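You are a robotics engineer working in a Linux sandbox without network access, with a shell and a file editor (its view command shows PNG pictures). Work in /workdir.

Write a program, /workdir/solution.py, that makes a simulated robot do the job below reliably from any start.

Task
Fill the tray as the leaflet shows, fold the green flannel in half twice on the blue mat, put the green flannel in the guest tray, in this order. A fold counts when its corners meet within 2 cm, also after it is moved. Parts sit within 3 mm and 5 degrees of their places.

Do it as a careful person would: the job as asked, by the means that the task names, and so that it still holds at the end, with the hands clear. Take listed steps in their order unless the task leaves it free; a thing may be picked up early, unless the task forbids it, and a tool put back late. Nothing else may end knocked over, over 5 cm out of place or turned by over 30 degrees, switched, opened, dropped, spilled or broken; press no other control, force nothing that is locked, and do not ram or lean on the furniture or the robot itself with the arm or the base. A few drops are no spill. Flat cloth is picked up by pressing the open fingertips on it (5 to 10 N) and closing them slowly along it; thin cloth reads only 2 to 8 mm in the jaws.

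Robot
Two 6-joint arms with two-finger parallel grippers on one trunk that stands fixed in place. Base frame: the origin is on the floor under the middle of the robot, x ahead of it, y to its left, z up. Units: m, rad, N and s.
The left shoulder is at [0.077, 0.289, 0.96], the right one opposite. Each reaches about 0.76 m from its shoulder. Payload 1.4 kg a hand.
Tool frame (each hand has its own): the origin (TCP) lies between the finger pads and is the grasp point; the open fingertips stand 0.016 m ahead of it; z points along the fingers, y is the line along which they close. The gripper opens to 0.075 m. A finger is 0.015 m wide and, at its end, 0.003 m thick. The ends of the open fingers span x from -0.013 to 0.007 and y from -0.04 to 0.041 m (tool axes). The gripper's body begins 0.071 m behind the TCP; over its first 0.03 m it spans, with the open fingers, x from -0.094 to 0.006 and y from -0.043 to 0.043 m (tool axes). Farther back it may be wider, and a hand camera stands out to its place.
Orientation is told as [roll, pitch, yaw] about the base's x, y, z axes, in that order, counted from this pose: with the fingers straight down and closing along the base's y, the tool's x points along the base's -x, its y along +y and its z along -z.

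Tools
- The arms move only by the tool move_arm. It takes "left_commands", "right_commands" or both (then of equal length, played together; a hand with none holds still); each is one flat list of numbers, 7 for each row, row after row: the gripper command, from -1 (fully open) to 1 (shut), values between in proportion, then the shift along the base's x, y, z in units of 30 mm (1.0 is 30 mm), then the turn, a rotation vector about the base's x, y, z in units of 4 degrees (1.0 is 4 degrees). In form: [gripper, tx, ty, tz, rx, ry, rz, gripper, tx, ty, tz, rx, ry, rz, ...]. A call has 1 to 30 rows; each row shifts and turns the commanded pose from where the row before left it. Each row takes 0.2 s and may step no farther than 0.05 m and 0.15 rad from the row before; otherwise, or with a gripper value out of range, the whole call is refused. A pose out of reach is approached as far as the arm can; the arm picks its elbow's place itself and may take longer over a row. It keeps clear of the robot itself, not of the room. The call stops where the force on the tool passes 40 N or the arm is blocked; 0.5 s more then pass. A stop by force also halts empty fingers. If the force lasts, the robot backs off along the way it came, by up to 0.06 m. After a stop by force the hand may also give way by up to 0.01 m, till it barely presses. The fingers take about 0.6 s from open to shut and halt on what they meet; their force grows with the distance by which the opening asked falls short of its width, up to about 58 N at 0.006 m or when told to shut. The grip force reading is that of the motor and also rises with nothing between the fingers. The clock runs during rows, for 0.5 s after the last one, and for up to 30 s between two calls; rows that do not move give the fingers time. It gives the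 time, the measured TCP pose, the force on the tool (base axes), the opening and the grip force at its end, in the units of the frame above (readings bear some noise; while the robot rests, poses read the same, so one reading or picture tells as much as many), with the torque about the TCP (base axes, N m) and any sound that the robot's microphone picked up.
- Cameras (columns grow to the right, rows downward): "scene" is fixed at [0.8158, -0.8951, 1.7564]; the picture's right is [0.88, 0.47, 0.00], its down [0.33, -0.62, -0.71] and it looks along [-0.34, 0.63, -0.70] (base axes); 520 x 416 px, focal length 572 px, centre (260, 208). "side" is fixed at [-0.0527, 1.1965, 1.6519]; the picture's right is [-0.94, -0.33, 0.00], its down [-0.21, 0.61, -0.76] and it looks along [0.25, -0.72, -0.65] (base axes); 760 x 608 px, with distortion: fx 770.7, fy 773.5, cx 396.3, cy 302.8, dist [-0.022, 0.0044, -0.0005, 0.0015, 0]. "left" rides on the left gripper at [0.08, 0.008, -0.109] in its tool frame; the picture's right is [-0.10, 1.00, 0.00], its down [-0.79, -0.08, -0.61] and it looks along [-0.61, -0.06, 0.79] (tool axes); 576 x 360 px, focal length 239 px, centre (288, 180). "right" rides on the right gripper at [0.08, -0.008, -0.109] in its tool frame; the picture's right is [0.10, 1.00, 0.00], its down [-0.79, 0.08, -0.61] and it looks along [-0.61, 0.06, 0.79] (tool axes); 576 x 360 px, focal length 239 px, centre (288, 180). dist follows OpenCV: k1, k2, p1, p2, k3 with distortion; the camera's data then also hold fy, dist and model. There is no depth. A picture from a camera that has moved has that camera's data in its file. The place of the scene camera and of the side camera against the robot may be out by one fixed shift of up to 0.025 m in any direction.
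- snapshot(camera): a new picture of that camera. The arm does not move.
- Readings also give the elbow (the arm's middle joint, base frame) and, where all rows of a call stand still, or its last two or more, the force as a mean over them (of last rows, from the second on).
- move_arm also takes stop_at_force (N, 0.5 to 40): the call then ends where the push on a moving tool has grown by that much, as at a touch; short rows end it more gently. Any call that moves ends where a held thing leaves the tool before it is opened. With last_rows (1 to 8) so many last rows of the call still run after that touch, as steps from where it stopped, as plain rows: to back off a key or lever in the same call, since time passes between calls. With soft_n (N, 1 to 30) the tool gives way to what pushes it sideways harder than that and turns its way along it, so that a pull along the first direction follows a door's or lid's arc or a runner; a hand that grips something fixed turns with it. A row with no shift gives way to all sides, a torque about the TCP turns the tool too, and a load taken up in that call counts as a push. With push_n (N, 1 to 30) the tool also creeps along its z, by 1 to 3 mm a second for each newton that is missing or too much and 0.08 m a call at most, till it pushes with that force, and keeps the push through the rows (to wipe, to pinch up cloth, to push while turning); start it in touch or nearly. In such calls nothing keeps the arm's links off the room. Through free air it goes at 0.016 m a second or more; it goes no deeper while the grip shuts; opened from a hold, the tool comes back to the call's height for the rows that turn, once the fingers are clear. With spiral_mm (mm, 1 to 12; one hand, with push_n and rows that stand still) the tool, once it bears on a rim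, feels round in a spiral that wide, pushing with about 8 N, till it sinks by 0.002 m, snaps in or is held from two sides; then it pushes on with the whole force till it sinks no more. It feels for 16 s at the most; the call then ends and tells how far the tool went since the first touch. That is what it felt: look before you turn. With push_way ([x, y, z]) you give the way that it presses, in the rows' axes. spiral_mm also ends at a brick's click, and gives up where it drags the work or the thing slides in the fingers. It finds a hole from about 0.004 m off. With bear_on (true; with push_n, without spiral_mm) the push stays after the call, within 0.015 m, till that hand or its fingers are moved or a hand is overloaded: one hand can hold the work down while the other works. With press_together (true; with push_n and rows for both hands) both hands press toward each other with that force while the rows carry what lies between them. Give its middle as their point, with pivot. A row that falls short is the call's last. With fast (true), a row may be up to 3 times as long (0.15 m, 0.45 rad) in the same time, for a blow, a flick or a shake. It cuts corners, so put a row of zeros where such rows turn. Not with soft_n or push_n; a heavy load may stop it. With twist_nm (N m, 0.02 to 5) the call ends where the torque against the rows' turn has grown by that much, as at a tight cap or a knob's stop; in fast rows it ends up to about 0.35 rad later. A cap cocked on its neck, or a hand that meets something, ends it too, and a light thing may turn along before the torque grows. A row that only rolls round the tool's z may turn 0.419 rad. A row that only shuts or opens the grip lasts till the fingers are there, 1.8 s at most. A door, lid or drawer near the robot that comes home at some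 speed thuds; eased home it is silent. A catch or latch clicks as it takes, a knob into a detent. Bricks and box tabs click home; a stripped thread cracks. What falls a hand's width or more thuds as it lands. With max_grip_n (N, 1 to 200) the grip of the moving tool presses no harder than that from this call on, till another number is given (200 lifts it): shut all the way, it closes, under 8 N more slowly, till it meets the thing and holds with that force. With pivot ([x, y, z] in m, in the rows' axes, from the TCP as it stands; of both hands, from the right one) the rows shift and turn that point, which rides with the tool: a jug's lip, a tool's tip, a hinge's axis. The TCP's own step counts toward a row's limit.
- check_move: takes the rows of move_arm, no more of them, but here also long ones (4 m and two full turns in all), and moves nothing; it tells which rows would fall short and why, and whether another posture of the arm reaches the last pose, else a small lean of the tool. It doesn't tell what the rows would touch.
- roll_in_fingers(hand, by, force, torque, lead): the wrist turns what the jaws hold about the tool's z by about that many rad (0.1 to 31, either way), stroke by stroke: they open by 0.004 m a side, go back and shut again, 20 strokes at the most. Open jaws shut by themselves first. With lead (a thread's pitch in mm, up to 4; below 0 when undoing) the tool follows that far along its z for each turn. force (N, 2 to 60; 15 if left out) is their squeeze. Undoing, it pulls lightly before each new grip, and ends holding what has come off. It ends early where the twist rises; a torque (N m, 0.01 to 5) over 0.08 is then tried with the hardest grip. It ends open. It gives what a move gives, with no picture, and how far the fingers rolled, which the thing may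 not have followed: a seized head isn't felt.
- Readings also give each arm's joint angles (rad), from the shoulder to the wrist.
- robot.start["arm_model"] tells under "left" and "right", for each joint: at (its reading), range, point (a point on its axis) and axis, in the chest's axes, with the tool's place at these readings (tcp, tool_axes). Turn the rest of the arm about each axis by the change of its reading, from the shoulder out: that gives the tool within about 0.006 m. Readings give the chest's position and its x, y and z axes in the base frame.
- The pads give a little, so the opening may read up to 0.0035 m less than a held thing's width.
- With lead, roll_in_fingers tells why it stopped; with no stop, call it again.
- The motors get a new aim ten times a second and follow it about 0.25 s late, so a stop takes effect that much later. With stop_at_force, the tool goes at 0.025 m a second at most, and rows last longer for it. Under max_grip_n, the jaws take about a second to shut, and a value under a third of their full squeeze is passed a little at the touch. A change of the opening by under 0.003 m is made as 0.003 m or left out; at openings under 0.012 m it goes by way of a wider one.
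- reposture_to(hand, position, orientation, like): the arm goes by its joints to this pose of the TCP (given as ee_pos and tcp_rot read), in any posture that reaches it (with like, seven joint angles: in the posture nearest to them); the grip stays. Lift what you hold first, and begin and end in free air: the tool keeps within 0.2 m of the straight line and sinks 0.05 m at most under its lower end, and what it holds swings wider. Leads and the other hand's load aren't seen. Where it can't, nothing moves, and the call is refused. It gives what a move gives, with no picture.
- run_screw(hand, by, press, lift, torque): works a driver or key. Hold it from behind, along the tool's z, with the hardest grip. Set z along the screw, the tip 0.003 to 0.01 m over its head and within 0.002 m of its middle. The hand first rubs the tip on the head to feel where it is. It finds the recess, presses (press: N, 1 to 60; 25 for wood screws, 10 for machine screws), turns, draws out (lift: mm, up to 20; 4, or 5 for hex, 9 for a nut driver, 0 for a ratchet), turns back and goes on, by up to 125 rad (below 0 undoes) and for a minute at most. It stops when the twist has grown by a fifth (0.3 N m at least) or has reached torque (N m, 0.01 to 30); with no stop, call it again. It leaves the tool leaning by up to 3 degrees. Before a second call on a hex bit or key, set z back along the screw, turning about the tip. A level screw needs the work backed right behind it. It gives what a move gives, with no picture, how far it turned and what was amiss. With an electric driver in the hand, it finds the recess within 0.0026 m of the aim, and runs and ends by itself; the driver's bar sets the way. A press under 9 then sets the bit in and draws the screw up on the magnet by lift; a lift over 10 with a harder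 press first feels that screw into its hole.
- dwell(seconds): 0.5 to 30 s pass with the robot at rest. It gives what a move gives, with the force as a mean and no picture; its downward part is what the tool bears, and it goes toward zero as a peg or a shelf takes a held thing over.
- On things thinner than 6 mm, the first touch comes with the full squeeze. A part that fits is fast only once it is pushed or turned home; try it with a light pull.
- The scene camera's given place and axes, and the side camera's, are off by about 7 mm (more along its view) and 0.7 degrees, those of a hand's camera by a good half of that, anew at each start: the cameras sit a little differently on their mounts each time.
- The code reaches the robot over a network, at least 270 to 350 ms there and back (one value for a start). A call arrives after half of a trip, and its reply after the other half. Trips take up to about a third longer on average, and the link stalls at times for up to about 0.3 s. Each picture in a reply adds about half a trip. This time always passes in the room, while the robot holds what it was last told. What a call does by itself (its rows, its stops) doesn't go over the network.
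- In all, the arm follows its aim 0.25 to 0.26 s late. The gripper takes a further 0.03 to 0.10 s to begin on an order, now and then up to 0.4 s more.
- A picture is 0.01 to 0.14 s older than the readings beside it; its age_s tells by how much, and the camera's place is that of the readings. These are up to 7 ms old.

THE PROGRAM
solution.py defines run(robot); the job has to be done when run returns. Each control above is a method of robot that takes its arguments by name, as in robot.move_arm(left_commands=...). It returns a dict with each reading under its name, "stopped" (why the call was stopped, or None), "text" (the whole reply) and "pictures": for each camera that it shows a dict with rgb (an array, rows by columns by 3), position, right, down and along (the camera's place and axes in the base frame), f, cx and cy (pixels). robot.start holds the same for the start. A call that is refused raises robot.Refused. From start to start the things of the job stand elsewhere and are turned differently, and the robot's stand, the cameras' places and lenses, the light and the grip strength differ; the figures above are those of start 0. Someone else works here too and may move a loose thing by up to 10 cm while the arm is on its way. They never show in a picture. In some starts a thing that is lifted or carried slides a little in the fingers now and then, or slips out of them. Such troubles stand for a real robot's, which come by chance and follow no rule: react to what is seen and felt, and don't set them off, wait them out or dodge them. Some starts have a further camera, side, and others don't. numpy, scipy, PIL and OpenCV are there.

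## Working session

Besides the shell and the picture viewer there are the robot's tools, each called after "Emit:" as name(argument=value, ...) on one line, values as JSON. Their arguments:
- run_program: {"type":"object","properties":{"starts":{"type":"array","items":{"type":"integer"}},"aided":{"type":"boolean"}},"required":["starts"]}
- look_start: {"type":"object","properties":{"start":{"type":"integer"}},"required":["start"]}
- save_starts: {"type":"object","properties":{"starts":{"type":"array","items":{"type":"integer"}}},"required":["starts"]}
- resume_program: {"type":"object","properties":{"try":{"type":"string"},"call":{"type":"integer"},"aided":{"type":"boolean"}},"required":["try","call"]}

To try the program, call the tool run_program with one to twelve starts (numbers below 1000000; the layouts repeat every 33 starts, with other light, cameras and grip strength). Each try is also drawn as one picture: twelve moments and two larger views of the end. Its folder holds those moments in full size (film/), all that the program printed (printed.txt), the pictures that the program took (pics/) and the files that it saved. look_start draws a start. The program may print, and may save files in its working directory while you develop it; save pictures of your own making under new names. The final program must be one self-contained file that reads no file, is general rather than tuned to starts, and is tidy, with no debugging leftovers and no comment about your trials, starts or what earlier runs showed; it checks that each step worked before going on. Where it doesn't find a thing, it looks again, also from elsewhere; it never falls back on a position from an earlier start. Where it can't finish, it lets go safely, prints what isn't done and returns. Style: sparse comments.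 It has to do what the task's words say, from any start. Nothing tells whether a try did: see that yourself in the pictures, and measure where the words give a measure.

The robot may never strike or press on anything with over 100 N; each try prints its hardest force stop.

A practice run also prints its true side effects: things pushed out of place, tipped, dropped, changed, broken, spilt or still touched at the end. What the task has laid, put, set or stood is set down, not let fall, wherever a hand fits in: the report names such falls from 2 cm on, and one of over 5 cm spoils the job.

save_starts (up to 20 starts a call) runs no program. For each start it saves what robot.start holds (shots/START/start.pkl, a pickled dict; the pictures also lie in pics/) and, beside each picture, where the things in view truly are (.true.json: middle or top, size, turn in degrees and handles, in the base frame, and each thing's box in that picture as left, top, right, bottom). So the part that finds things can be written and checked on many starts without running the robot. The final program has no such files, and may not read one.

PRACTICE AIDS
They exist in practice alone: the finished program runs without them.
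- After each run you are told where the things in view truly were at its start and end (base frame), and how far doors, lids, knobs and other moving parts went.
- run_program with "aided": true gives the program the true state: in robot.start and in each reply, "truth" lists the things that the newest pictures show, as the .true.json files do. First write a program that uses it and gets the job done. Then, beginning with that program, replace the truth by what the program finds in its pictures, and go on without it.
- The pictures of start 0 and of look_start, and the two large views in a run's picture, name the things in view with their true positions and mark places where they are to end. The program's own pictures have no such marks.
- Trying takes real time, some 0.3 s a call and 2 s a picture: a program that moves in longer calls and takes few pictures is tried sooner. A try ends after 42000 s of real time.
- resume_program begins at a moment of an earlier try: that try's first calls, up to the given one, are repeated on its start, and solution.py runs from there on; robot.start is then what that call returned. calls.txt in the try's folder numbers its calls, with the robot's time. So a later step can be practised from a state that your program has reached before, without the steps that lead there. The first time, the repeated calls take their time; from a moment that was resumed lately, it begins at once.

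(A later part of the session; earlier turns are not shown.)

Emit:
run_program(starts=[0,2,5,6,8,9,10,11,15,20,27,31], aided=true)

```text
start 0: the program ran to its end; ended at 1272 s after 468 calls; force stops 1, the hardest at 44 N; side effects: none; picture: runs/046_start0/film.png
truly, at the start (base frame, m): green mini bottle middle [0.665, -0.061, 0.781], turned 22.0 degrees; orange mini bottle middle [0.614, -0.189, 0.781], turned -105.0 degrees; pink mini bottle middle [0.569, -0.277, 0.781], turned 121.0 degrees; mini toothpaste middle [0.668, -0.148, 0.782], turned 118.0 degrees; teal dish middle [0.326, -0.172, 0.749], turned -90.0 degrees; lilac soap middle [0.413, -0.186, 0.751], turned -32.0 degrees; china pot middle [0.439, -0.294, 0.762], turned -32.0 degrees; red votive candle middle [0.5, -0.188, 0.754], turned 49.0 degrees; bamboo lid middle [0.354, -0.287, 0.753], turned 105.0 degrees; green flannel middle [0.51, 0.286, 0.764], its own corners [[0.596, 0.283, 0.748], [0.507, 0.253, 0.743], [0.554, 0.227, 0.76], [0.446, 0.427, 0.744]], 22% lying open; blue mat top [0.48, 0.425, 0.74], turned 90.0 degrees; guest tray top [0.398, 0.0, 0.748], turned -90.0 degrees; guest tray middle [0.455, 0.0, 0.754], turned -90.0 degrees
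truly, at the end (base frame, m): green mini bottle middle [0.665, -0.061, 0.781], turned 22.0 degrees; orange mini bottle middle [0.614, -0.189, 0.781], turned -105.0 degrees; pink mini bottle middle [0.569, -0.277, 0.781], turned 121.0 degrees; mini toothpaste middle [0.668, -0.148, 0.782], turned 118.0 degrees; teal dish middle [0.326, -0.172, 0.749], turned -90.0 degrees; lilac soap middle [0.413, -0.186, 0.751], turned -32.0 degrees; china pot middle [0.439, -0.294, 0.762], turned -32.0 degrees; red votive candle middle [0.5, -0.188, 0.754], turned 49.0 degrees; bamboo lid middle [0.354, -0.287, 0.753], turned 105.0 degrees; green flannel middle [0.452, 0.354, 0.75], its own corners [[0.478, 0.216, 0.79], [0.342, 0.209, 0.746], [0.298, 0.503, 0.744], [0.602, 0.468, 0.747]], 69% lying open; blue mat top [0.48, 0.425, 0.74], turned 90.0 degrees; guest tray top [0.398, 0.0, 0.748], turned -90.0 degrees; folded pink t-shirt middle [0.446, 0.811, 0.79], turned -90.0 degrees; folded cream t-shirt middle [0.449, 0.804, 0.77], turned -89.0 degrees; folded blue t-shirt middle [0.453, 0.808, 0.75], turned -91.0 degrees

start 2: the program ran to its end; ended at 1255 s after 468 calls; force stops 0; side effects: none; picture: runs/046_start2/film.png
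truly, at the start (base frame, m): green mini bottle middle [0.484, -0.312, 0.781], turned 25.0 degrees; orange mini bottle middle [0.557, -0.269, 0.781], turned 180.0 degrees; pink mini bottle middle [0.586, -0.36, 0.781], turned -149.0 degrees; mini toothpaste middle [0.378, -0.36, 0.782], turned -60.0 degrees; teal dish middle [0.289, -0.229, 0.749], turned -91.0 degrees; lilac soap middle [0.36, -0.208, 0.751], turned -96.0 degrees; china pot middle [0.312, -0.322, 0.762], turned 76.0 degrees; red votive candle middle [0.61, -0.131, 0.754], turned -76.0 degrees; bamboo lid middle [0.473, -0.238, 0.753], turned 68.0 degrees; green flannel middle [0.465, 0.23, 0.764], its own corners [[0.541, 0.268, 0.754], [0.481, 0.2, 0.744], [0.532, 0.205, 0.761], [0.343, 0.319, 0.743]], 23% lying open; blue mat top [0.43, 0.375, 0.74], turned 90.0 degrees; guest tray top [0.348, -0.05, 0.748], turned -90.0 degrees; guest tray middle [0.405, -0.05, 0.754], turned -90.0 degrees
truly, at the end (base frame, m): green mini bottle middle [0.484, -0.312, 0.781], turned 25.0 degrees; orange mini bottle middle [0.557, -0.269, 0.781], turned 180.0 degrees; pink mini bottle middle [0.586, -0.36, 0.781], turned -149.0 degrees; mini toothpaste middle [0.378, -0.36, 0.782], turned -60.0 degrees; teal dish middle [0.289, -0.229, 0.749], turned -91.0 degrees; lilac soap middle [0.36, -0.208, 0.751], turned -96.0 degrees; china pot middle [0.312, -0.322, 0.762], turned 76.0 degrees; red votive candle middle [0.61, -0.131, 0.754], turned -76.0 degrees; bamboo lid middle [0.473, -0.238, 0.753], turned 68.0 degrees; green flannel middle [0.39, 0.307, 0.754], its own corners [[0.527, 0.466, 0.761], [0.356, 0.361, 0.743], [0.269, 0.145, 0.749], [0.47, 0.299, 0.743]], 36% lying open; blue mat top [0.43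, 0.375, 0.74], turned 90.0 degrees; guest tray top [0.348, -0.05, 0.748], turned -90.0 degrees; yellow t-shirt middle [0.733, 0.535, 0.764], its own corners (two of the hem, then the upper outer ends) [[0.707, 0.487, 0.742], [0.676, 0.553, 0.742], [0.702, 0.582, 0.741], [0.79, 0.456, 0.746]], the middle of its top edge [0.729, 0.585, 0.75], 26% lying open; folded cream t-shirt middle [0.399, 0.754, 0.77], turned -89.0 degrees; folded pink t-shirt middle [0.396, 0.761, 0.79], turned -90.0 degrees; folded blue t-shirt middle [0.403, 0.758, 0.75], turned -91.0 degrees

start 5: the program ran to its end; ended at 1161 s after 436 calls; force stops 0; side effects: none; picture: runs/046_start5/film.png
truly, at the start (base frame, m): green mini bottle middle [0.535, -0.169, 0.781], turned -31.0 degrees; orange mini bottle middle [0.682, -0.115, 0.781], turned -180.0 degrees; pink mini bottle middle [0.537, -0.244, 0.781], turned 113.0 degrees; mini toothpaste middle [0.612, -0.108, 0.782], turned 159.0 degrees; teal dish middle [0.383, -0.125, 0.749], turned 84.0 degrees; lilac soap middle [0.465, -0.142, 0.751], turned -88.0 degrees; china pot middle [0.461, -0.227, 0.762], turned -163.0 degrees; red votive candle middle [0.656, -0.214, 0.754], turned -156.0 degrees; bamboo lid middle [0.348, -0.223, 0.753], turned 81.0 degrees; green flannel middle [0.527, 0.393, 0.766], its own corners [[0.6, 0.493, 0.743], [0.539, 0.367, 0.743], [0.591, 0.388, 0.763], [0.418, 0.483, 0.743]], 26% lying open; blue mat top [0.53, 0.475, 0.74], turned 90.0 degrees; guest tray top [0.448, 0.05, 0.748], turned -90.0 degrees; guest tray middle [0.505, 0.05, 0.754], turned -90.0 degrees
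truly, at the end (base frame, m): green mini bottle middle [0.535, -0.169, 0.781], turned -31.0 degrees; orange mini bottle middle [0.682, -0.115, 0.781], turned -180.0 degrees; pink mini bottle middle [0.537, -0.244, 0.781], turned 113.0 degrees; mini toothpaste middle [0.612, -0.108, 0.782], turned 159.0 degrees; teal dish middle [0.383, -0.125, 0.749], turned 84.0 degrees; lilac soap middle [0.465, -0.142, 0.751], turned -88.0 degrees; china pot middle [0.461, -0.227, 0.762], turned -163.0 degrees; red votive candle middle [0.656, -0.214, 0.754], turned -156.0 degrees; bamboo lid middle [0.348, -0.223, 0.753], turned 81.0 degrees; green flannel middle [0.454, 0.039, 0.761], its own corners [[0.384, 0.119, 0.751], [0.376, 0.107, 0.756], [0.373, 0.103, 0.766], [0.385, 0.122, 0.771]], 26% lying open; blue mat top [0.53, 0.475, 0.74], turned 90.0 degrees; guest tray top [0.448, 0.05, 0.748], turned -90.0 degrees; guest tray middle [0.505, 0.05, 0.754], turned -90.0 degrees

start 6: the program ran to its end; ended at 1352 s after 475 calls; force stops 0; side effects: none; picture: runs/046_start6/film.png
truly, at the start (base frame, m): green mini bottle middle [0.584, -0.289, 0.781], turned 81.0 degrees; orange mini bottle middle [0.463, -0.328, 0.781], turned -167.0 degrees; pink mini bottle middle [0.676, -0.307, 0.781], turned -47.0 degrees; mini toothpaste middle [0.614, -0.229, 0.782], turned 120.0 degrees; teal dish middle [0.321, -0.23, 0.749], turned -81.0 degrees; lilac soap middle [0.412, -0.238, 0.751], turned -70.0 degrees; china pot middle [0.397, -0.338, 0.762], turned 24.0 degrees; red votive candle middle [0.525, -0.236, 0.754], turned 26.0 degrees; bamboo lid middle [0.319, -0.365, 0.753], turned 104.0 degrees; green flannel middle [0.557, 0.279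, 0.763], its own corners [[0.635, 0.363, 0.745], [0.57, 0.247, 0.744], [0.623, 0.244, 0.748], [0.446, 0.385, 0.743]], 24% lying open; blue mat top [0.48, 0.375, 0.74], turned 90.0 degrees; guest tray top [0.398, -0.05, 0.748], turned -90.0 degrees; guest tray middle [0.455, -0.05, 0.754], turned -90.0 degrees
truly, at the end (base frame, m): green mini bottle middle [0.584, -0.289, 0.781], turned 81.0 degrees; orange mini bottle middle [0.463, -0.328, 0.781], turned -167.0 degrees; pink mini bottle middle [0.676, -0.307, 0.781], turned -47.0 degrees; mini toothpaste middle [0.614, -0.229, 0.782], turned 120.0 degrees; teal dish middle [0.321, -0.23, 0.749], turned -81.0 degrees; lilac soap middle [0.412, -0.238, 0.751], turned -70.0 degrees; china pot middle [0.397, -0.338, 0.762], turned 24.0 degrees; red votive candle middle [0.525, -0.236, 0.754], turned 26.0 degrees; bamboo lid middle [0.319, -0.365, 0.753], turned 104.0 degrees; green flannel middle [0.453, 0.303, 0.744], its own corners [[0.327, 0.488, 0.743], [0.63, 0.399, 0.754], [0.59, 0.146, 0.744], [0.286, 0.177, 0.755]], 92% lying open; blue mat top [0.48, 0.375, 0.74], turned 90.0 degrees; guest tray top [0.398, -0.05, 0.748], turned -90.0 degrees; folded pink t-shirt middle [0.446, 0.761, 0.79], turned -90.0 degrees; folded cream t-shirt middle [0.449, 0.754, 0.77], turned -89.0 degrees; folded blue t-shirt middle [0.453, 0.758, 0.75], turned -91.0 degrees

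start 8: the program ran to its end; ended at 1160 s after 434 calls; force stops 0; side effects: none; picture: runs/046_start8/film.png
truly, at the start (base frame, m): green mini bottle middle [0.576, -0.099, 0.781], turned 129.0 degrees; orange mini bottle middle [0.567, -0.234, 0.781], turned 175.0 degrees; pink mini bottle middle [0.504, -0.212, 0.781], turned -125.0 degrees; mini toothpaste middle [0.449, -0.225, 0.782], turned 65.0 degrees; teal dish middle [0.34, -0.16, 0.749], turned -84.0 degrees; lilac soap middle [0.415, -0.109, 0.751], turned -78.0 degrees; china pot middle [0.495, -0.107, 0.762], turned 149.0 degrees; red votive candle middle [0.587, -0.168, 0.754], turned -28.0 degrees; bamboo lid middle [0.38, -0.256, 0.753], turned 78.0 degrees; green flannel middle [0.451, 0.326, 0.764], its own corners [[0.553, 0.374, 0.744], [0.45, 0.294, 0.743], [0.499, 0.268, 0.744], [0.374, 0.459, 0.743]], 24% lying open; blue mat top [0.48, 0.475, 0.74], turned 90.0 degrees; guest tray top [0.398, 0.05, 0.748], turned -90.0 degrees; guest tray middle [0.455, 0.05, 0.754], turned -90.0 degrees
truly, at the end (base frame, m): green mini bottle middle [0.576, -0.099, 0.781], turned 129.0 degrees; orange mini bottle middle [0.567, -0.234, 0.781], turned 175.0 degrees; pink mini bottle middle [0.504, -0.212, 0.781], turned -125.0 degrees; mini toothpaste middle [0.449, -0.225, 0.782], turned 65.0 degrees; teal dish middle [0.34, -0.16, 0.749], turned -84.0 degrees; lilac soap middle [0.415, -0.109, 0.751], turned -78.0 degrees; china pot middle [0.495, -0.107, 0.762], turned 149.0 degrees; red votive candle middle [0.587, -0.168, 0.754], turned -28.0 degrees; bamboo lid middle [0.38, -0.256, 0.753], turned 78.0 degrees; green flannel middle [0.462, 0.35, 0.756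], its own corners [[0.349, 0.28, 0.743], [0.533, 0.488, 0.784], [0.417, 0.424, 0.764], [0.379, 0.244, 0.759]], 32% lying open; blue mat top [0.48, 0.475, 0.74], turned 90.0 degrees; guest tray top [0.398, 0.05, 0.748], turned -90.0 degrees; folded pink t-shirt middle [0.446, 0.861, 0.79], turned -90.0 degrees; folded cream t-shirt middle [0.449, 0.854, 0.77], turned -89.0 degrees; folded blue t-shirt middle [0.453, 0.858, 0.75], turned -91.0 degrees

start 9: the program ran to its end; ended at 1331 s after 492 calls; force stops 0; side effects: none; picture: runs/046_start9/film.png
truly, at the start (base frame, m): green mini bottle middle [0.587, -0.152, 0.781], turned 86.0 degrees; orange mini bottle middle [0.507, -0.269, 0.781], turned -39.0 degrees; pink mini bottle middle [0.686, -0.29, 0.781], turned 153.0 degrees; mini toothpaste middle [0.521, -0.18, 0.782], turned -87.0 degrees; teal dish middle [0.597, -0.236, 0.749], turned 178.0 degrees; lilac soap middle [0.39, -0.162, 0.751], turned -15.0 degrees; china pot middle [0.37, -0.289, 0.762], turned -177.0 degrees; red votive candle middle [0.446, -0.256, 0.754], turned 76.0 degrees; bamboo lid middle [0.301, -0.207, 0.753], turned -108.0 degrees; green flannel middle [0.425, 0.26, 0.763], its own corners [[0.536, 0.303, 0.745], [0.425, 0.225, 0.743], [0.467, 0.199, 0.762], [0.366, 0.398, 0.743]], 24% lying open; blue mat top [0.43, 0.425, 0.74], turned 90.0 degrees; guest tray top [0.348, 0.0, 0.748], turned -90.0 degrees; guest tray middle [0.405, 0.0, 0.754], turned -90.0 degrees
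truly, at the end (base frame, m): green mini bottle middle [0.587, -0.152, 0.781], turned 86.0 degrees; orange mini bottle middle [0.507, -0.269, 0.781], turned -39.0 degrees; pink mini bottle middle [0.686, -0.29, 0.781], turned 153.0 degrees; mini toothpaste middle [0.521, -0.18, 0.782], turned -87.0 degrees; teal dish middle [0.597, -0.236, 0.749], turned 178.0 degrees; lilac soap middle [0.39, -0.162, 0.751], turned -15.0 degrees; china pot middle [0.37, -0.289, 0.762], turned -177.0 degrees; red votive candle middle [0.446, -0.256, 0.754], turned 76.0 degrees; bamboo lid middle [0.301, -0.207, 0.753], turned -108.0 degrees; green flannel middle [0.46, 0.324, 0.75], its own corners [[0.518, 0.503, 0.743], [0.387, 0.356, 0.743], [0.481, 0.237, 0.767], [0.33, 0.273, 0.743]], 47% lying open; blue mat top [0.43, 0.425, 0.74], turned 90.0 degrees; guest tray top [0.348, 0.0, 0.748], turned -90.0 degrees; folded pink t-shirt middle [0.396, 0.811, 0.79], turned -90.0 degrees; folded cream t-shirt middle [0.399, 0.804, 0.77], turned -89.0 degrees; folded blue t-shirt middle [0.403, 0.808, 0.75], turned -91.0 degrees

start 10: the program ran to its end; ended at 1554 s after 564 calls; force stops 0; side effects: none; picture: runs/046_start10/film.png
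truly, at the start (base frame, m): green mini bottle middle [0.602, -0.314, 0.781], turned -179.0 degrees; orange mini bottle middle [0.532, -0.281, 0.781], turned 100.0 degrees; pink mini bottle middle [0.293, -0.266, 0.781], turned -176.0 degrees; mini toothpaste middle [0.406, -0.165, 0.782], turned 78.0 degrees; teal dish middle [0.247, -0.172, 0.749], turned -66.0 degrees; lilac soap middle [0.341, -0.172, 0.751], turned -158.0 degrees; china pot middle [0.466, -0.261, 0.762], turned -29.0 degrees; red votive candle middle [0.522, -0.183, 0.754], turned 86.0 degrees; bamboo lid middle [0.228, -0.276, 0.753], turned -104.0 degrees; green flannel middle [0.469, 0.302, 0.764], its own corners [[0.552, 0.327, 0.744], [0.474, 0.277, 0.743], [0.534, 0.274, 0.76], [0.374, 0.419, 0.745]], 21% lying open; blue mat top [0.43, 0.425, 0.74], turned 90.0 degrees; guest tray top [0.348, 0.0, 0.748], turned -90.0 degrees; guest tray middle [0.405, 0.0, 0.754], turned -90.0 degrees
truly, at the end (base frame, m): green mini bottle middle [0.602, -0.314, 0.781], turned -179.0 degrees; orange mini bottle middle [0.532, -0.281, 0.781], turned 100.0 degrees; pink mini bottle middle [0.293, -0.266, 0.781], turned -176.0 degrees; mini toothpaste middle [0.406, -0.165, 0.782], turned 78.0 degrees; teal dish middle [0.247, -0.172, 0.749], turned -66.0 degrees; lilac soap middle [0.341, -0.172, 0.751], turned -158.0 degrees; china pot middle [0.466, -0.261, 0.762], turned -29.0 degrees; red votive candle middle [0.522, -0.183, 0.754], turned 86.0 degrees; bamboo lid middle [0.228, -0.276, 0.753], turned -104.0 degrees; green flannel middle [0.445, 0.362, 0.748], its own corners [[0.6, 0.416, 0.748], [0.386, 0.503, 0.743], [0.375, 0.246, 0.743], [0.526, 0.193, 0.743]], 68% lying open; blue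 mat top [0.43, 0.425, 0.74], turned 90.0 degrees; guest tray top [0.348, 0.0, 0.748], turned -90.0 degrees; folded pink t-shirt middle [0.395, 0.811, 0.79], turned -90.0 degrees; folded cream t-shirt middle [0.399, 0.804, 0.77], turned -89.0 degrees; folded blue t-shirt middle [0.402, 0.808, 0.75], turned -91.0 degrees

start 11: the program ran to its end; ended at 1322 s after 485 calls; force stops 0; side effects: none; picture: runs/046_start11/film.png
truly, at the start (base frame, m): green mini bottle middle [0.42, -0.285, 0.781], turned 129.0 degrees; orange mini bottle middle [0.567, -0.222, 0.781], turned -17.0 degrees; pink mini bottle middle [0.47, -0.154, 0.781], turned -4.0 degrees; mini toothpaste middle [0.38, -0.102, 0.782], turned 74.0 degrees; teal dish middle [0.308, -0.155, 0.749], turned 106.0 degrees; lilac soap middle [0.532, -0.117, 0.751], turned 91.0 degrees; china pot middle [0.349, -0.264, 0.762], turned -33.0 degrees; red votive candle middle [0.391, -0.173, 0.754], turned -133.0 degrees; bamboo lid middle [0.22, -0.177, 0.753], turned 40.0 degrees; green flannel middle [0.429, 0.385, 0.767], its own corners [[0.505, 0.47, 0.767], [0.441, 0.364, 0.743], [0.496, 0.391, 0.758], [0.328, 0.479, 0.743]], 22% lying open; blue mat top [0.38, 0.475, 0.74], turned 90.0 degrees; guest tray top [0.298, 0.05, 0.748], turned -90.0 degrees; guest tray middle [0.355, 0.05, 0.754], turned -90.0 degrees
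truly, at the end (base frame, m): green mini bottle middle [0.42, -0.285, 0.781], turned 129.0 degrees; orange mini bottle middle [0.567, -0.222, 0.781], turned -17.0 degrees; pink mini bottle middle [0.47, -0.154, 0.781], turned -4.0 degrees; mini toothpaste middle [0.38, -0.102, 0.782], turned 74.0 degrees; teal dish middle [0.308, -0.155, 0.749], turned 106.0 degrees; lilac soap middle [0.532, -0.117, 0.751], turned 91.0 degrees; china pot middle [0.349, -0.264, 0.762], turned -33.0 degrees; red votive candle middle [0.391, -0.173, 0.754], turned -133.0 degrees; bamboo lid middle [0.22, -0.177, 0.753], turned 40.0 degrees; green flannel middle [0.429, 0.39, 0.748], its own corners [[0.499, 0.519, 0.749], [0.42, 0.24, 0.759], [0.309, 0.241, 0.752], [0.294, 0.555, 0.743]], 70% lying open; blue mat top [0.38, 0.475, 0.74], turned 90.0 degrees; guest tray top [0.298, 0.05, 0.748], turned -90.0 degrees; folded pink t-shirt middle [0.346, 0.861, 0.79], turned -90.0 degrees; folded cream t-shirt middle [0.349, 0.854, 0.77], turned -89.0 degrees; folded blue t-shirt middle [0.353, 0.858, 0.75], turned -91.0 degrees

start 15: the program ran to its end; ended at 1175 s after 410 calls; force stops 0; side effects: none; picture: runs/046_start15/film.png
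truly, at the start (base frame, m): green mini bottle middle [0.448, -0.092, 0.781], turned -130.0 degrees; orange mini bottle middle [0.381, -0.175, 0.781], turned -68.0 degrees; pink mini bottle middle [0.194, -0.051, 0.781], turned -68.0 degrees; mini toothpaste middle [0.523, -0.159, 0.782], turned -101.0 degrees; teal dish middle [0.32, -0.084, 0.749], turned 1.0 degrees; lilac soap middle [0.201, -0.198, 0.751], turned -156.0 degrees; china pot middle [0.305, -0.204, 0.762], turned 17.0 degrees; red votive candle middle [0.515, -0.053, 0.754], turned -26.0 degrees; bamboo lid middle [0.22, -0.13, 0.753], turned 7.0 degrees; green flannel middle [0.456, 0.425, 0.765], its own corners [[0.562, 0.461, 0.744], [0.457, 0.39, 0.744], [0.496, 0.349, 0.746], [0.377, 0.564, 0.745]], 24% lying open; blue mat top [0.38, 0.525, 0.74], turned 90.0 degrees; guest tray top [0.298, 0.1, 0.748], turned -90.0 degrees; guest tray middle [0.355, 0.1, 0.754], turned -90.0 degrees
truly, at the end (base frame, m): green mini bottle middle [0.448, -0.092, 0.781], turned -130.0 degrees; orange mini bottle middle [0.381, -0.175, 0.781], turned -68.0 degrees; pink mini bottle middle [0.194, -0.051, 0.781], turned -68.0 degrees; mini toothpaste middle [0.523, -0.159, 0.782], turned -101.0 degrees; teal dish middle [0.32, -0.084, 0.749], turned 1.0 degrees; lilac soap middle [0.201, -0.198, 0.751], turned -156.0 degrees; china pot middle [0.305, -0.204, 0.762], turned 17.0 degrees; red votive candle middle [0.515, -0.053, 0.754], turned -26.0 degrees; bamboo lid middle [0.22, -0.13, 0.753], turned 7.0 degrees; green flannel middle [0.435, 0.399, 0.749], its own corners [[0.55, 0.574, 0.743], [0.468, 0.383, 0.743], [0.375, 0.215, 0.746], [0.358, 0.411, 0.743]], 47% lying open; blue mat top [0.38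, 0.525, 0.74], turned 90.0 degrees; guest tray top [0.298, 0.1, 0.748], turned -90.0 degrees; yellow t-shirt middle [0.682, 0.685, 0.764], its own corners (two of the hem, then the upper outer ends) [[0.656, 0.637, 0.742], [0.625, 0.703, 0.742], [0.651, 0.732, 0.741], [0.739, 0.606, 0.746]], the middle of its top edge [0.678, 0.736, 0.75], 26% lying open; folded cream t-shirt middle [0.349, 0.904, 0.77], turned -89.0 degrees; folded pink t-shirt middle [0.345, 0.911, 0.79], turned -90.0 degrees; folded blue t-shirt middle [0.352, 0.908, 0.75], turned -91.0 degrees

start 20: the program ran to its end; ended at 1375 s after 517 calls; force stops 1, the hardest at 40 N; side effects: none; picture: runs/046_start20/film.png
truly, at the start (base frame, m): green mini bottle middle [0.546, -0.232, 0.781], turned -146.0 degrees; orange mini bottle middle [0.448, -0.105, 0.781], turned 1.0 degrees; pink mini bottle middle [0.56, -0.054, 0.781], turned -34.0 degrees; mini toothpaste middle [0.45, -0.179, 0.782], turned 18.0 degrees; teal dish middle [0.219, -0.168, 0.749], turned -12.0 degrees; lilac soap middle [0.314, -0.117, 0.751], turned 69.0 degrees; china pot middle [0.316, -0.225, 0.762], turned -85.0 degrees; red votive candle middle [0.419, -0.247, 0.754], turned -17.0 degrees; bamboo lid middle [0.229, -0.279, 0.753], turned 143.0 degrees; green flannel middle [0.345, 0.362, 0.763], its own corners [[0.454, 0.399, 0.745], [0.342, 0.327, 0.743], [0.39, 0.302, 0.749], [0.285, 0.502, 0.743]], 24% lying open; blue mat top [0.38, 0.475, 0.74], turned 90.0 degrees; guest tray top [0.298, 0.05, 0.748], turned -90.0 degrees; guest tray middle [0.355, 0.05, 0.754], turned -90.0 degrees
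truly, at the end (base frame, m): green mini bottle middle [0.546, -0.232, 0.781], turned -146.0 degrees; orange mini bottle middle [0.448, -0.105, 0.781], turned 1.0 degrees; pink mini bottle middle [0.56, -0.054, 0.781], turned -34.0 degrees; mini toothpaste middle [0.45, -0.179, 0.782], turned 18.0 degrees; teal dish middle [0.219, -0.168, 0.749], turned -12.0 degrees; lilac soap middle [0.314, -0.117, 0.751], turned 69.0 degrees; china pot middle [0.316, -0.225, 0.762], turned -85.0 degrees; red votive candle middle [0.419, -0.247, 0.754], turned -17.0 degrees; bamboo lid middle [0.229, -0.279, 0.753], turned 143.0 degrees; green flannel middle [0.305, 0.047, 0.761], its own corners [[0.238, 0.124, 0.767], [0.229, 0.114, 0.751], [0.233, 0.116, 0.756], [0.241, 0.138, 0.751]], 27% lying open; blue mat top [0.38, 0.475, 0.74], turned 90.0 degrees; guest tray top [0.298, 0.05, 0.748], turned -90.0 degrees; guest tray middle [0.355, 0.05, 0.754], turned -90.0 degrees

start 27: the program ran to its end; ended at 1263 s after 452 calls; force stops 0; side effects: none; picture: runs/046_start27/film.png
truly, at the start (base frame, m): green mini bottle middle [0.369, -0.141, 0.781], turned -86.0 degrees; orange mini bottle middle [0.456, -0.22, 0.781], turned -81.0 degrees; pink mini bottle middle [0.615, -0.047, 0.781], turned -59.0 degrees; mini toothpaste middle [0.502, -0.093, 0.782], turned 25.0 degrees; teal dish middle [0.268, -0.084, 0.749], turned -86.0 degrees; lilac soap middle [0.364, -0.084, 0.751], turned 11.0 degrees; china pot middle [0.363, -0.213, 0.762], turned -14.0 degrees; red votive candle middle [0.519, -0.161, 0.754], turned 90.0 degrees; bamboo lid middle [0.247, -0.189, 0.753], turned 98.0 degrees; green flannel middle [0.411, 0.392, 0.765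], its own corners [[0.489, 0.431, 0.749], [0.426, 0.362, 0.744], [0.474, 0.364, 0.762], [0.29, 0.483, 0.744]], 22% lying open; blue mat top [0.43, 0.525, 0.74], turned 90.0 degrees; guest tray top [0.348, 0.1, 0.748], turned -90.0 degrees; guest tray middle [0.405, 0.1, 0.754], turned -90.0 degrees
truly, at the end (base frame, m): green mini bottle middle [0.369, -0.141, 0.781], turned -86.0 degrees; orange mini bottle middle [0.456, -0.22, 0.781], turned -81.0 degrees; pink mini bottle middle [0.615, -0.047, 0.781], turned -59.0 degrees; mini toothpaste middle [0.502, -0.093, 0.782], turned 25.0 degrees; teal dish middle [0.268, -0.084, 0.749], turned -86.0 degrees; lilac soap middle [0.364, -0.084, 0.751], turned 11.0 degrees; china pot middle [0.363, -0.213, 0.762], turned -14.0 degrees; red votive candle middle [0.519, -0.161, 0.754], turned 90.0 degrees; bamboo lid middle [0.247, -0.189, 0.753], turned 98.0 degrees; green flannel middle [0.348, 0.087, 0.764], its own corners [[0.311, 0.178, 0.751], [0.302, 0.172, 0.757], [0.294, 0.183, 0.763], [0.293, 0.178, 0.771]], 24% lying open; blue mat top [0.43, 0.525, 0.74], turned 90.0 degrees; guest tray top [0.348, 0.1, 0.748], turned -90.0 degrees; guest tray middle [0.405, 0.1, 0.754], turned -90.0 degrees

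start 31: the program ran to its end; ended at 1187 s after 438 calls; force stops 0; side effects: none; picture: runs/046_start31/film.png
truly, at the start (base frame, m): green mini bottle middle [0.588, -0.173, 0.781], turned -10.0 degrees; orange mini bottle middle [0.545, -0.077, 0.781], turned 97.0 degrees; pink mini bottle middle [0.664, -0.101, 0.781], turned 84.0 degrees; mini toothpaste middle [0.676, 0.07, 0.782], turned 18.0 degrees; teal dish middle [0.339, -0.072, 0.749], turned -15.0 degrees; lilac soap middle [0.489, -0.175, 0.751], turned 145.0 degrees; china pot middle [0.479, -0.091, 0.762], turned -15.0 degrees; red votive candle middle [0.599, -0.119, 0.754], turned -83.0 degrees; bamboo lid middle [0.319, -0.154, 0.753], turned -102.0 degrees; green flannel middle [0.427, 0.426, 0.763], its own corners [[0.511, 0.504, 0.744], [0.443, 0.394, 0.743], [0.493, 0.394, 0.751], [0.313, 0.527, 0.743]], 24% lying open; blue mat top [0.48, 0.525, 0.74], turned 90.0 degrees; guest tray top [0.398, 0.1, 0.748], turned -90.0 degrees; guest tray middle [0.455, 0.1, 0.754], turned -90.0 degrees
truly, at the end (base frame, m): green mini bottle middle [0.588, -0.173, 0.781], turned -10.0 degrees; orange mini bottle middle [0.545, -0.077, 0.781], turned 97.0 degrees; pink mini bottle middle [0.664, -0.101, 0.781], turned 84.0 degrees; mini toothpaste middle [0.676, 0.07, 0.782], turned 18.0 degrees; teal dish middle [0.339, -0.072, 0.749], turned -15.0 degrees; lilac soap middle [0.489, -0.175, 0.751], turned 145.0 degrees; china pot middle [0.479, -0.091, 0.762], turned -15.0 degrees; red votive candle middle [0.599, -0.119, 0.754], turned -83.0 degrees; bamboo lid middle [0.319, -0.154, 0.753], turned -102.0 degrees; green flannel middle [0.467, 0.387, 0.756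], its own corners [[0.358, 0.315, 0.749], [0.466, 0.249, 0.744], [0.516, 0.492, 0.749], [0.554, 0.487, 0.764]], 34% lying open; blue mat top [0.48, 0.525, 0.74], turned 90.0 degrees; guest tray top [0.398, 0.1, 0.748], turned -90.0 degrees; folded pink t-shirt middle [0.445, 0.911, 0.79], turned -90.0 degrees; folded cream t-shirt middle [0.449, 0.904, 0.77], turned -89.0 degrees
```

```bash
cd /workdir && cd tools && python3 seq.py 046 | sed -E 's/ s[0-9]+ / /g' | cut -c1-620; cd ..; grep "F1 T-B\|F2 T,\|BAY T" runs/046_start*/say.txt | sed 's/runs.046_start//; s/.say.txt//; s/quad.*))//' | cut -c1-120
```

```text
start0 S36 p6.5 k352 R4.5 -47 !flannel_is_not_in_the S85 p4.3 k346 R4.5 -37 !flannel_lies_out_of_reach S127 p8.0 k261 p3.0 k396 R3.5 -54 p5.5 +87 S195* F1 F2 BAY S291 t11.5 k144 p8.5 k166 p7.7 k220 p4.3 k362 R4.3 -53 p2.5 -39 S392 p2.2 k379 R8.0 p6.7 k336 R3.5 -40 p4.0 +77
start10 S36 p4.7 k326 p6.8 k331 R5.4 -50 p8.3 -80 !free_way_for_the_left S111 p6.5 k334 R5.0 -58 p4.2 -67 p4.8 +63 S181* F1 reopen S247 p2.3 k373 R6.3 -65 p4.0 -51 p4.5 -54 p5.0 +94 S335* F1 F2 BAY S430 t8.5 k282 p7.2 k285 p4.3 k371 R3.3 -44 p4.0 -41 p7.6 -35 p7.9 -39 p7.4 -72
start11 S34 p6.7 k357 R4.5 -54 p3.5 -81 p3.8 +49 S104* p3.5 hand S119 p2.6 k383 k382 R5.1 -50 p5.1 -63 p4.8 -37 p4.8 -45 p4.8 -30 S240 p3.8 k354 R7.0 -59 p3.8 +73 S292* F1 F2 BAY S392 t8.3 k187 p7.0 k267 p7.0 k272 p3.5 k398 R3.8 -54 p3.2 +81
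start15 S34 p2.4 k392 R6.8 -62 p3.7 +72 S86* !lower_half_does_not_lie S128 p7.5 k254 p6.8 k354 R4.1 -42 p3.7 +89 S195* !lower_half_does_not_lie S237* F1 F2 BAY S329 t7.8 k262 p4.1 k291 p4.1 k292 p8.2 k291 p3.7 k348 R7.5 !corner_of_the_flannel_came
start2 S36 p2.5 k363 R3.1 -47 p2.8 -77 p4.0 -40 p7.1 -35 p7.4 -32 S148 p2.8 k355 R4.7 -64 p5.3 -45 p4.0 -26 p10.9 -26 S242 t7.1 k343 R6.5 -37 p3.1 +88 S294* F1 F2 BAY S391 t8.7 k249 p6.8 k295 p6.8 k274 p6.5 k252 p3.7 k379 R7.7 !corner_of_the_flannel_came
start20 S34 p6.7 k362 k364 R3.1 -57 p2.8 -74 p6.4 -38 p8.1 -54 !flannel_lies_out_of_reach S135 p7.0 k334 R4.5 -50 p7.6 -76 p5.9 -70 p6.2 -38 p4.8 -59 S249 p3.9 k369 R3.6 -58 p3.9 -76 p4.2 -76 t5.3 -63 p6.7 -39 S365 p6.7 k321 p6.2 k404 R3.4 -54 p3.6 +90 S430* F1 F2 BAY
start27 S34 p6.5 k376 R4.7 -58 p7.9 -50 p2.9 -52 p3.2 +10 S123* !lower_half_does_not_lie S165* F1 reopen S225 p4.3 k279 p6.5 k383 R6.1 -34 p4.0 -31 S298 p4.0 k319 p3.2 k410 R4.0 -54 p4.0 +81 S365* F1 F2 BAY
start31 S34 p6.8 k330 p4.1 k326 k321 R6.1 -57 p4.8 -75 p3.7 -42 p4.8 -36 p6.5 -43 S166 p6.5 k351 R3.1 -53 p3.7 +78 S218* !corner_is_doubled S243* !lower_half_does_not_lie S287 p2.4 k349 R7.8 p10.2 t3.4 k293 p4.4 k358 R6.5 -48 p3.7 -54 p3.7 -42 p5.4 -54 p5.4 -39
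start5 S34 p6.9 k358 R4.6 -47 p5.0 -80 p4.0 -72 p5.3 -41 p4.2 -46 S146 p4.3 k398 k391 R7.3 -56 p3.9 +72 S205* F1 reopen S267 p5.7 k342 R5.3 -51 p3.4 +85 S319* !corner_is_doubled S344* F1 F2 BAY
start6 S34 p6.9 k356 R8.2 p8.1 k358 R8.1 p8.7 k328 R4.4 -60 p6.4 +99 S130* F1 F2 BAY S227 t10.4 k142 p8.2 k195 p7.3 k303 p3.6 k361 R7.0 -58 p3.6 +66 S322* F1 reopen S386 p4.6 k368 R3.9 -43 p5.9 -40 p7.3 -38 p4.2 +91
start8 S34 !flannel_is_not_in_the S50 p6.8 k346 R3.6 +56 S84* p3.6 hand S101* F1 F2 BAY S196 t8.6 k190 p7.7 k214 p5.0 k378 R3.6 -44 p6.7 -56 p4.3 -42 p4.0 -35 p7.0 -35 S342 p4.5 k351 R4.9 -45 p4.0 -31 p4.9 -35 p3.4 -41 !flannel_lies_out_of_reach
start9 S36 p7.0 k352 R2.5 -52 p5.5 -86 p7.0 -43 p7.0 -32 p11.2 -33 S148 p7.0 k322 p6.3 k370 R8.3 p8.5 k275 p6.7 k334 R6.5 -58 p3.5 +80 S250* F1 F2 BAY S345 t7.7 k277 p7.5 k298 p6.5 k299 p5.3 k375 R4.0 -47 p5.7 -55 p5.5 -65 p5.0 -53 p4.0 -55
0:[232 624s] F1 T-B (12,-2,5) T'-B' (-5,-7,6) B moved ((-1,-2),(-0,0)) 
0:[250 668s] F2 T,B',T' ((9,-1),(4,12),(-4,7)) z(3,8,47,38) max 15 
0:[277 740s] BAY T,B',T' ((-11,-15),(-5,-2),(-6,1)) z(11,14,41,26) max 19  d3 45
10:[223 595s] F1 T-B (23,-4,10) T'-B' (-6,-15,13) B moved ((-4,1),(-2,-0)) 
10:[372 999s] F1 T-B (14,-3,4) T'-B' (5,-5,6) B moved ((-2,1),(-2,-0)) 
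10:[390 1048s] F2 T,B',T' ((4,4),(5,11),(15,-11)) z(3,9,27,25) max 24 
10:[416 1125s] BAY T,B',T' ((7,0),(10,-3),(-13,-11)) z(11,17,35,31) max 24  d3 45
11:[330 862s] F1 T-B (7,0,9) T'-B' (-4,-6,5) B moved ((-2,-3),(4,-0)) 
11:[348 910s] F2 T,B',T' ((4,5),(-2,-1),(-4,-20)) z(3,9,23,18) max 26 
11:[374 988s] BAY T,B',T' ((8,-1),(5,5),(-16,10)) z(11,16,30,21) max 26  d3 65
15:[269 727s] F1 T-B (10,-5,4) T'-B' (-9,-7,5) B moved ((-7,-0),(-2,2)) 
15:[287 774s] F2 T,B',T' ((8,-1),(6,3),(-1,-11)) z(3,10,40,38) max 16 
15:[313 847s] BAY T,B',T' ((4,-2),(10,-1),(-5,11)) z(11,17,29,24) max 19  d3 45
2:[333 861s] F1 T-B (1,-2,5) T'-B' (-5,-4,6) B moved ((-3,-4),(-3,-1)) 
2:[351 907s] F2 T,B',T' ((1,2),(2,14),(-13,26)) z(3,9,48,66) max 29 
2:[377 972s] BAY T,B',T' ((-8,-32),(-1,-6),(0,7)) z(13,21,60,67) max 40  d3 65
20:[466 1244s] F1 T-B (16,8,7) T'-B' (3,-5,6) B moved ((-0,-7),(-5,-3)) 
20:[484 1297s] F2 T,B',T' ((14,8),(-5,17),(-12,15)) z(3,8,33,7) max 27 
20:[509 1360s] BAY T,B',T' ((4,2),(9,10),(12,24)) z(11,16,27,11) max 27  d3 65
27:[202 524s] F1 T-B (4,-1,5) T'-B' (-16,-10,1) B moved ((2,-4),(2,-1)) 
27:[400 1108s] F1 T-B (4,-2,6) T'-B' (-12,-8,2) B moved ((-2,-1),(2,4)) 
27:[418 1174s] F2 T,B',T' ((3,-1),(1,-14),(-7,-13)) z(3,8,27,22) max 16 
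27:[444 1248s] BAY T,B',T' ((-9,-6),(-18,0),(-17,5)) z(11,17,31,23) max 18  d3 45
5:[244 630s] F1 T-B (21,5,18) T'-B' (1,-2,6) B moved ((-9,-1),(4,-3)) 
5:[383 1025s] F1 T-B (4,-1,6) T'-B' (-5,-9,5) B moved ((-4,-3),(1,1)) 
5:[401 1072s] F2 T,B',T' ((3,3),(-5,10),(0,-1)) z(4,9,23,16) max 12 
5:[428 1146s] BAY T,B',T' ((-8,-12),(1,3),(-11,-16)) z(11,16,31,26) max 22  d3 65
6:[169 473s] F1 T-B (9,3,7) T'-B' (-4,-4,14) B moved ((1,-2),(2,-1)) 
6:[187 519s] F2 T,B',T' ((8,6),(1,3),(-3,-10)) z(3,9,36,19) max 19 
6:[213 595s] BAY T,B',T' ((3,1),(-4,8),(-18,3)) z(11,16,25,11) max 21  d3 65
6:[362 1037s] F1 T-B (39,6,5) T'-B' (20,-1,6) B moved ((0,-3),(-0,-3)) 
8:[138 353s] F1 T-B (8,0,19) T'-B' (1,-8,6) B moved ((-2,-1),(-0,1)) 
8:[156 400s] F2 T,B',T' ((5,-1),(-3,6),(-1,-6)) z(3,9,23,18) max 12 
8:[182 468s] BAY T,B',T' ((-9,-15),(0,-9),(-12,-4)) z(11,17,29,23) max 17  d3 45
9:[287 768s] F1 T-B (2,2,5) T'-B' (-8,-4,5) B moved ((-12,-4),(-0,-2)) 
9:[305 814s] F2 T,B',T' ((-2,3),(2,-15),(-7,-15)) z(3,8,23,14) max 19 
9:[331 879s] BAY T,B',T' ((-1,0),(-18,-4),(-20,0)) z(11,17,29,18) max 20  d3 65
```

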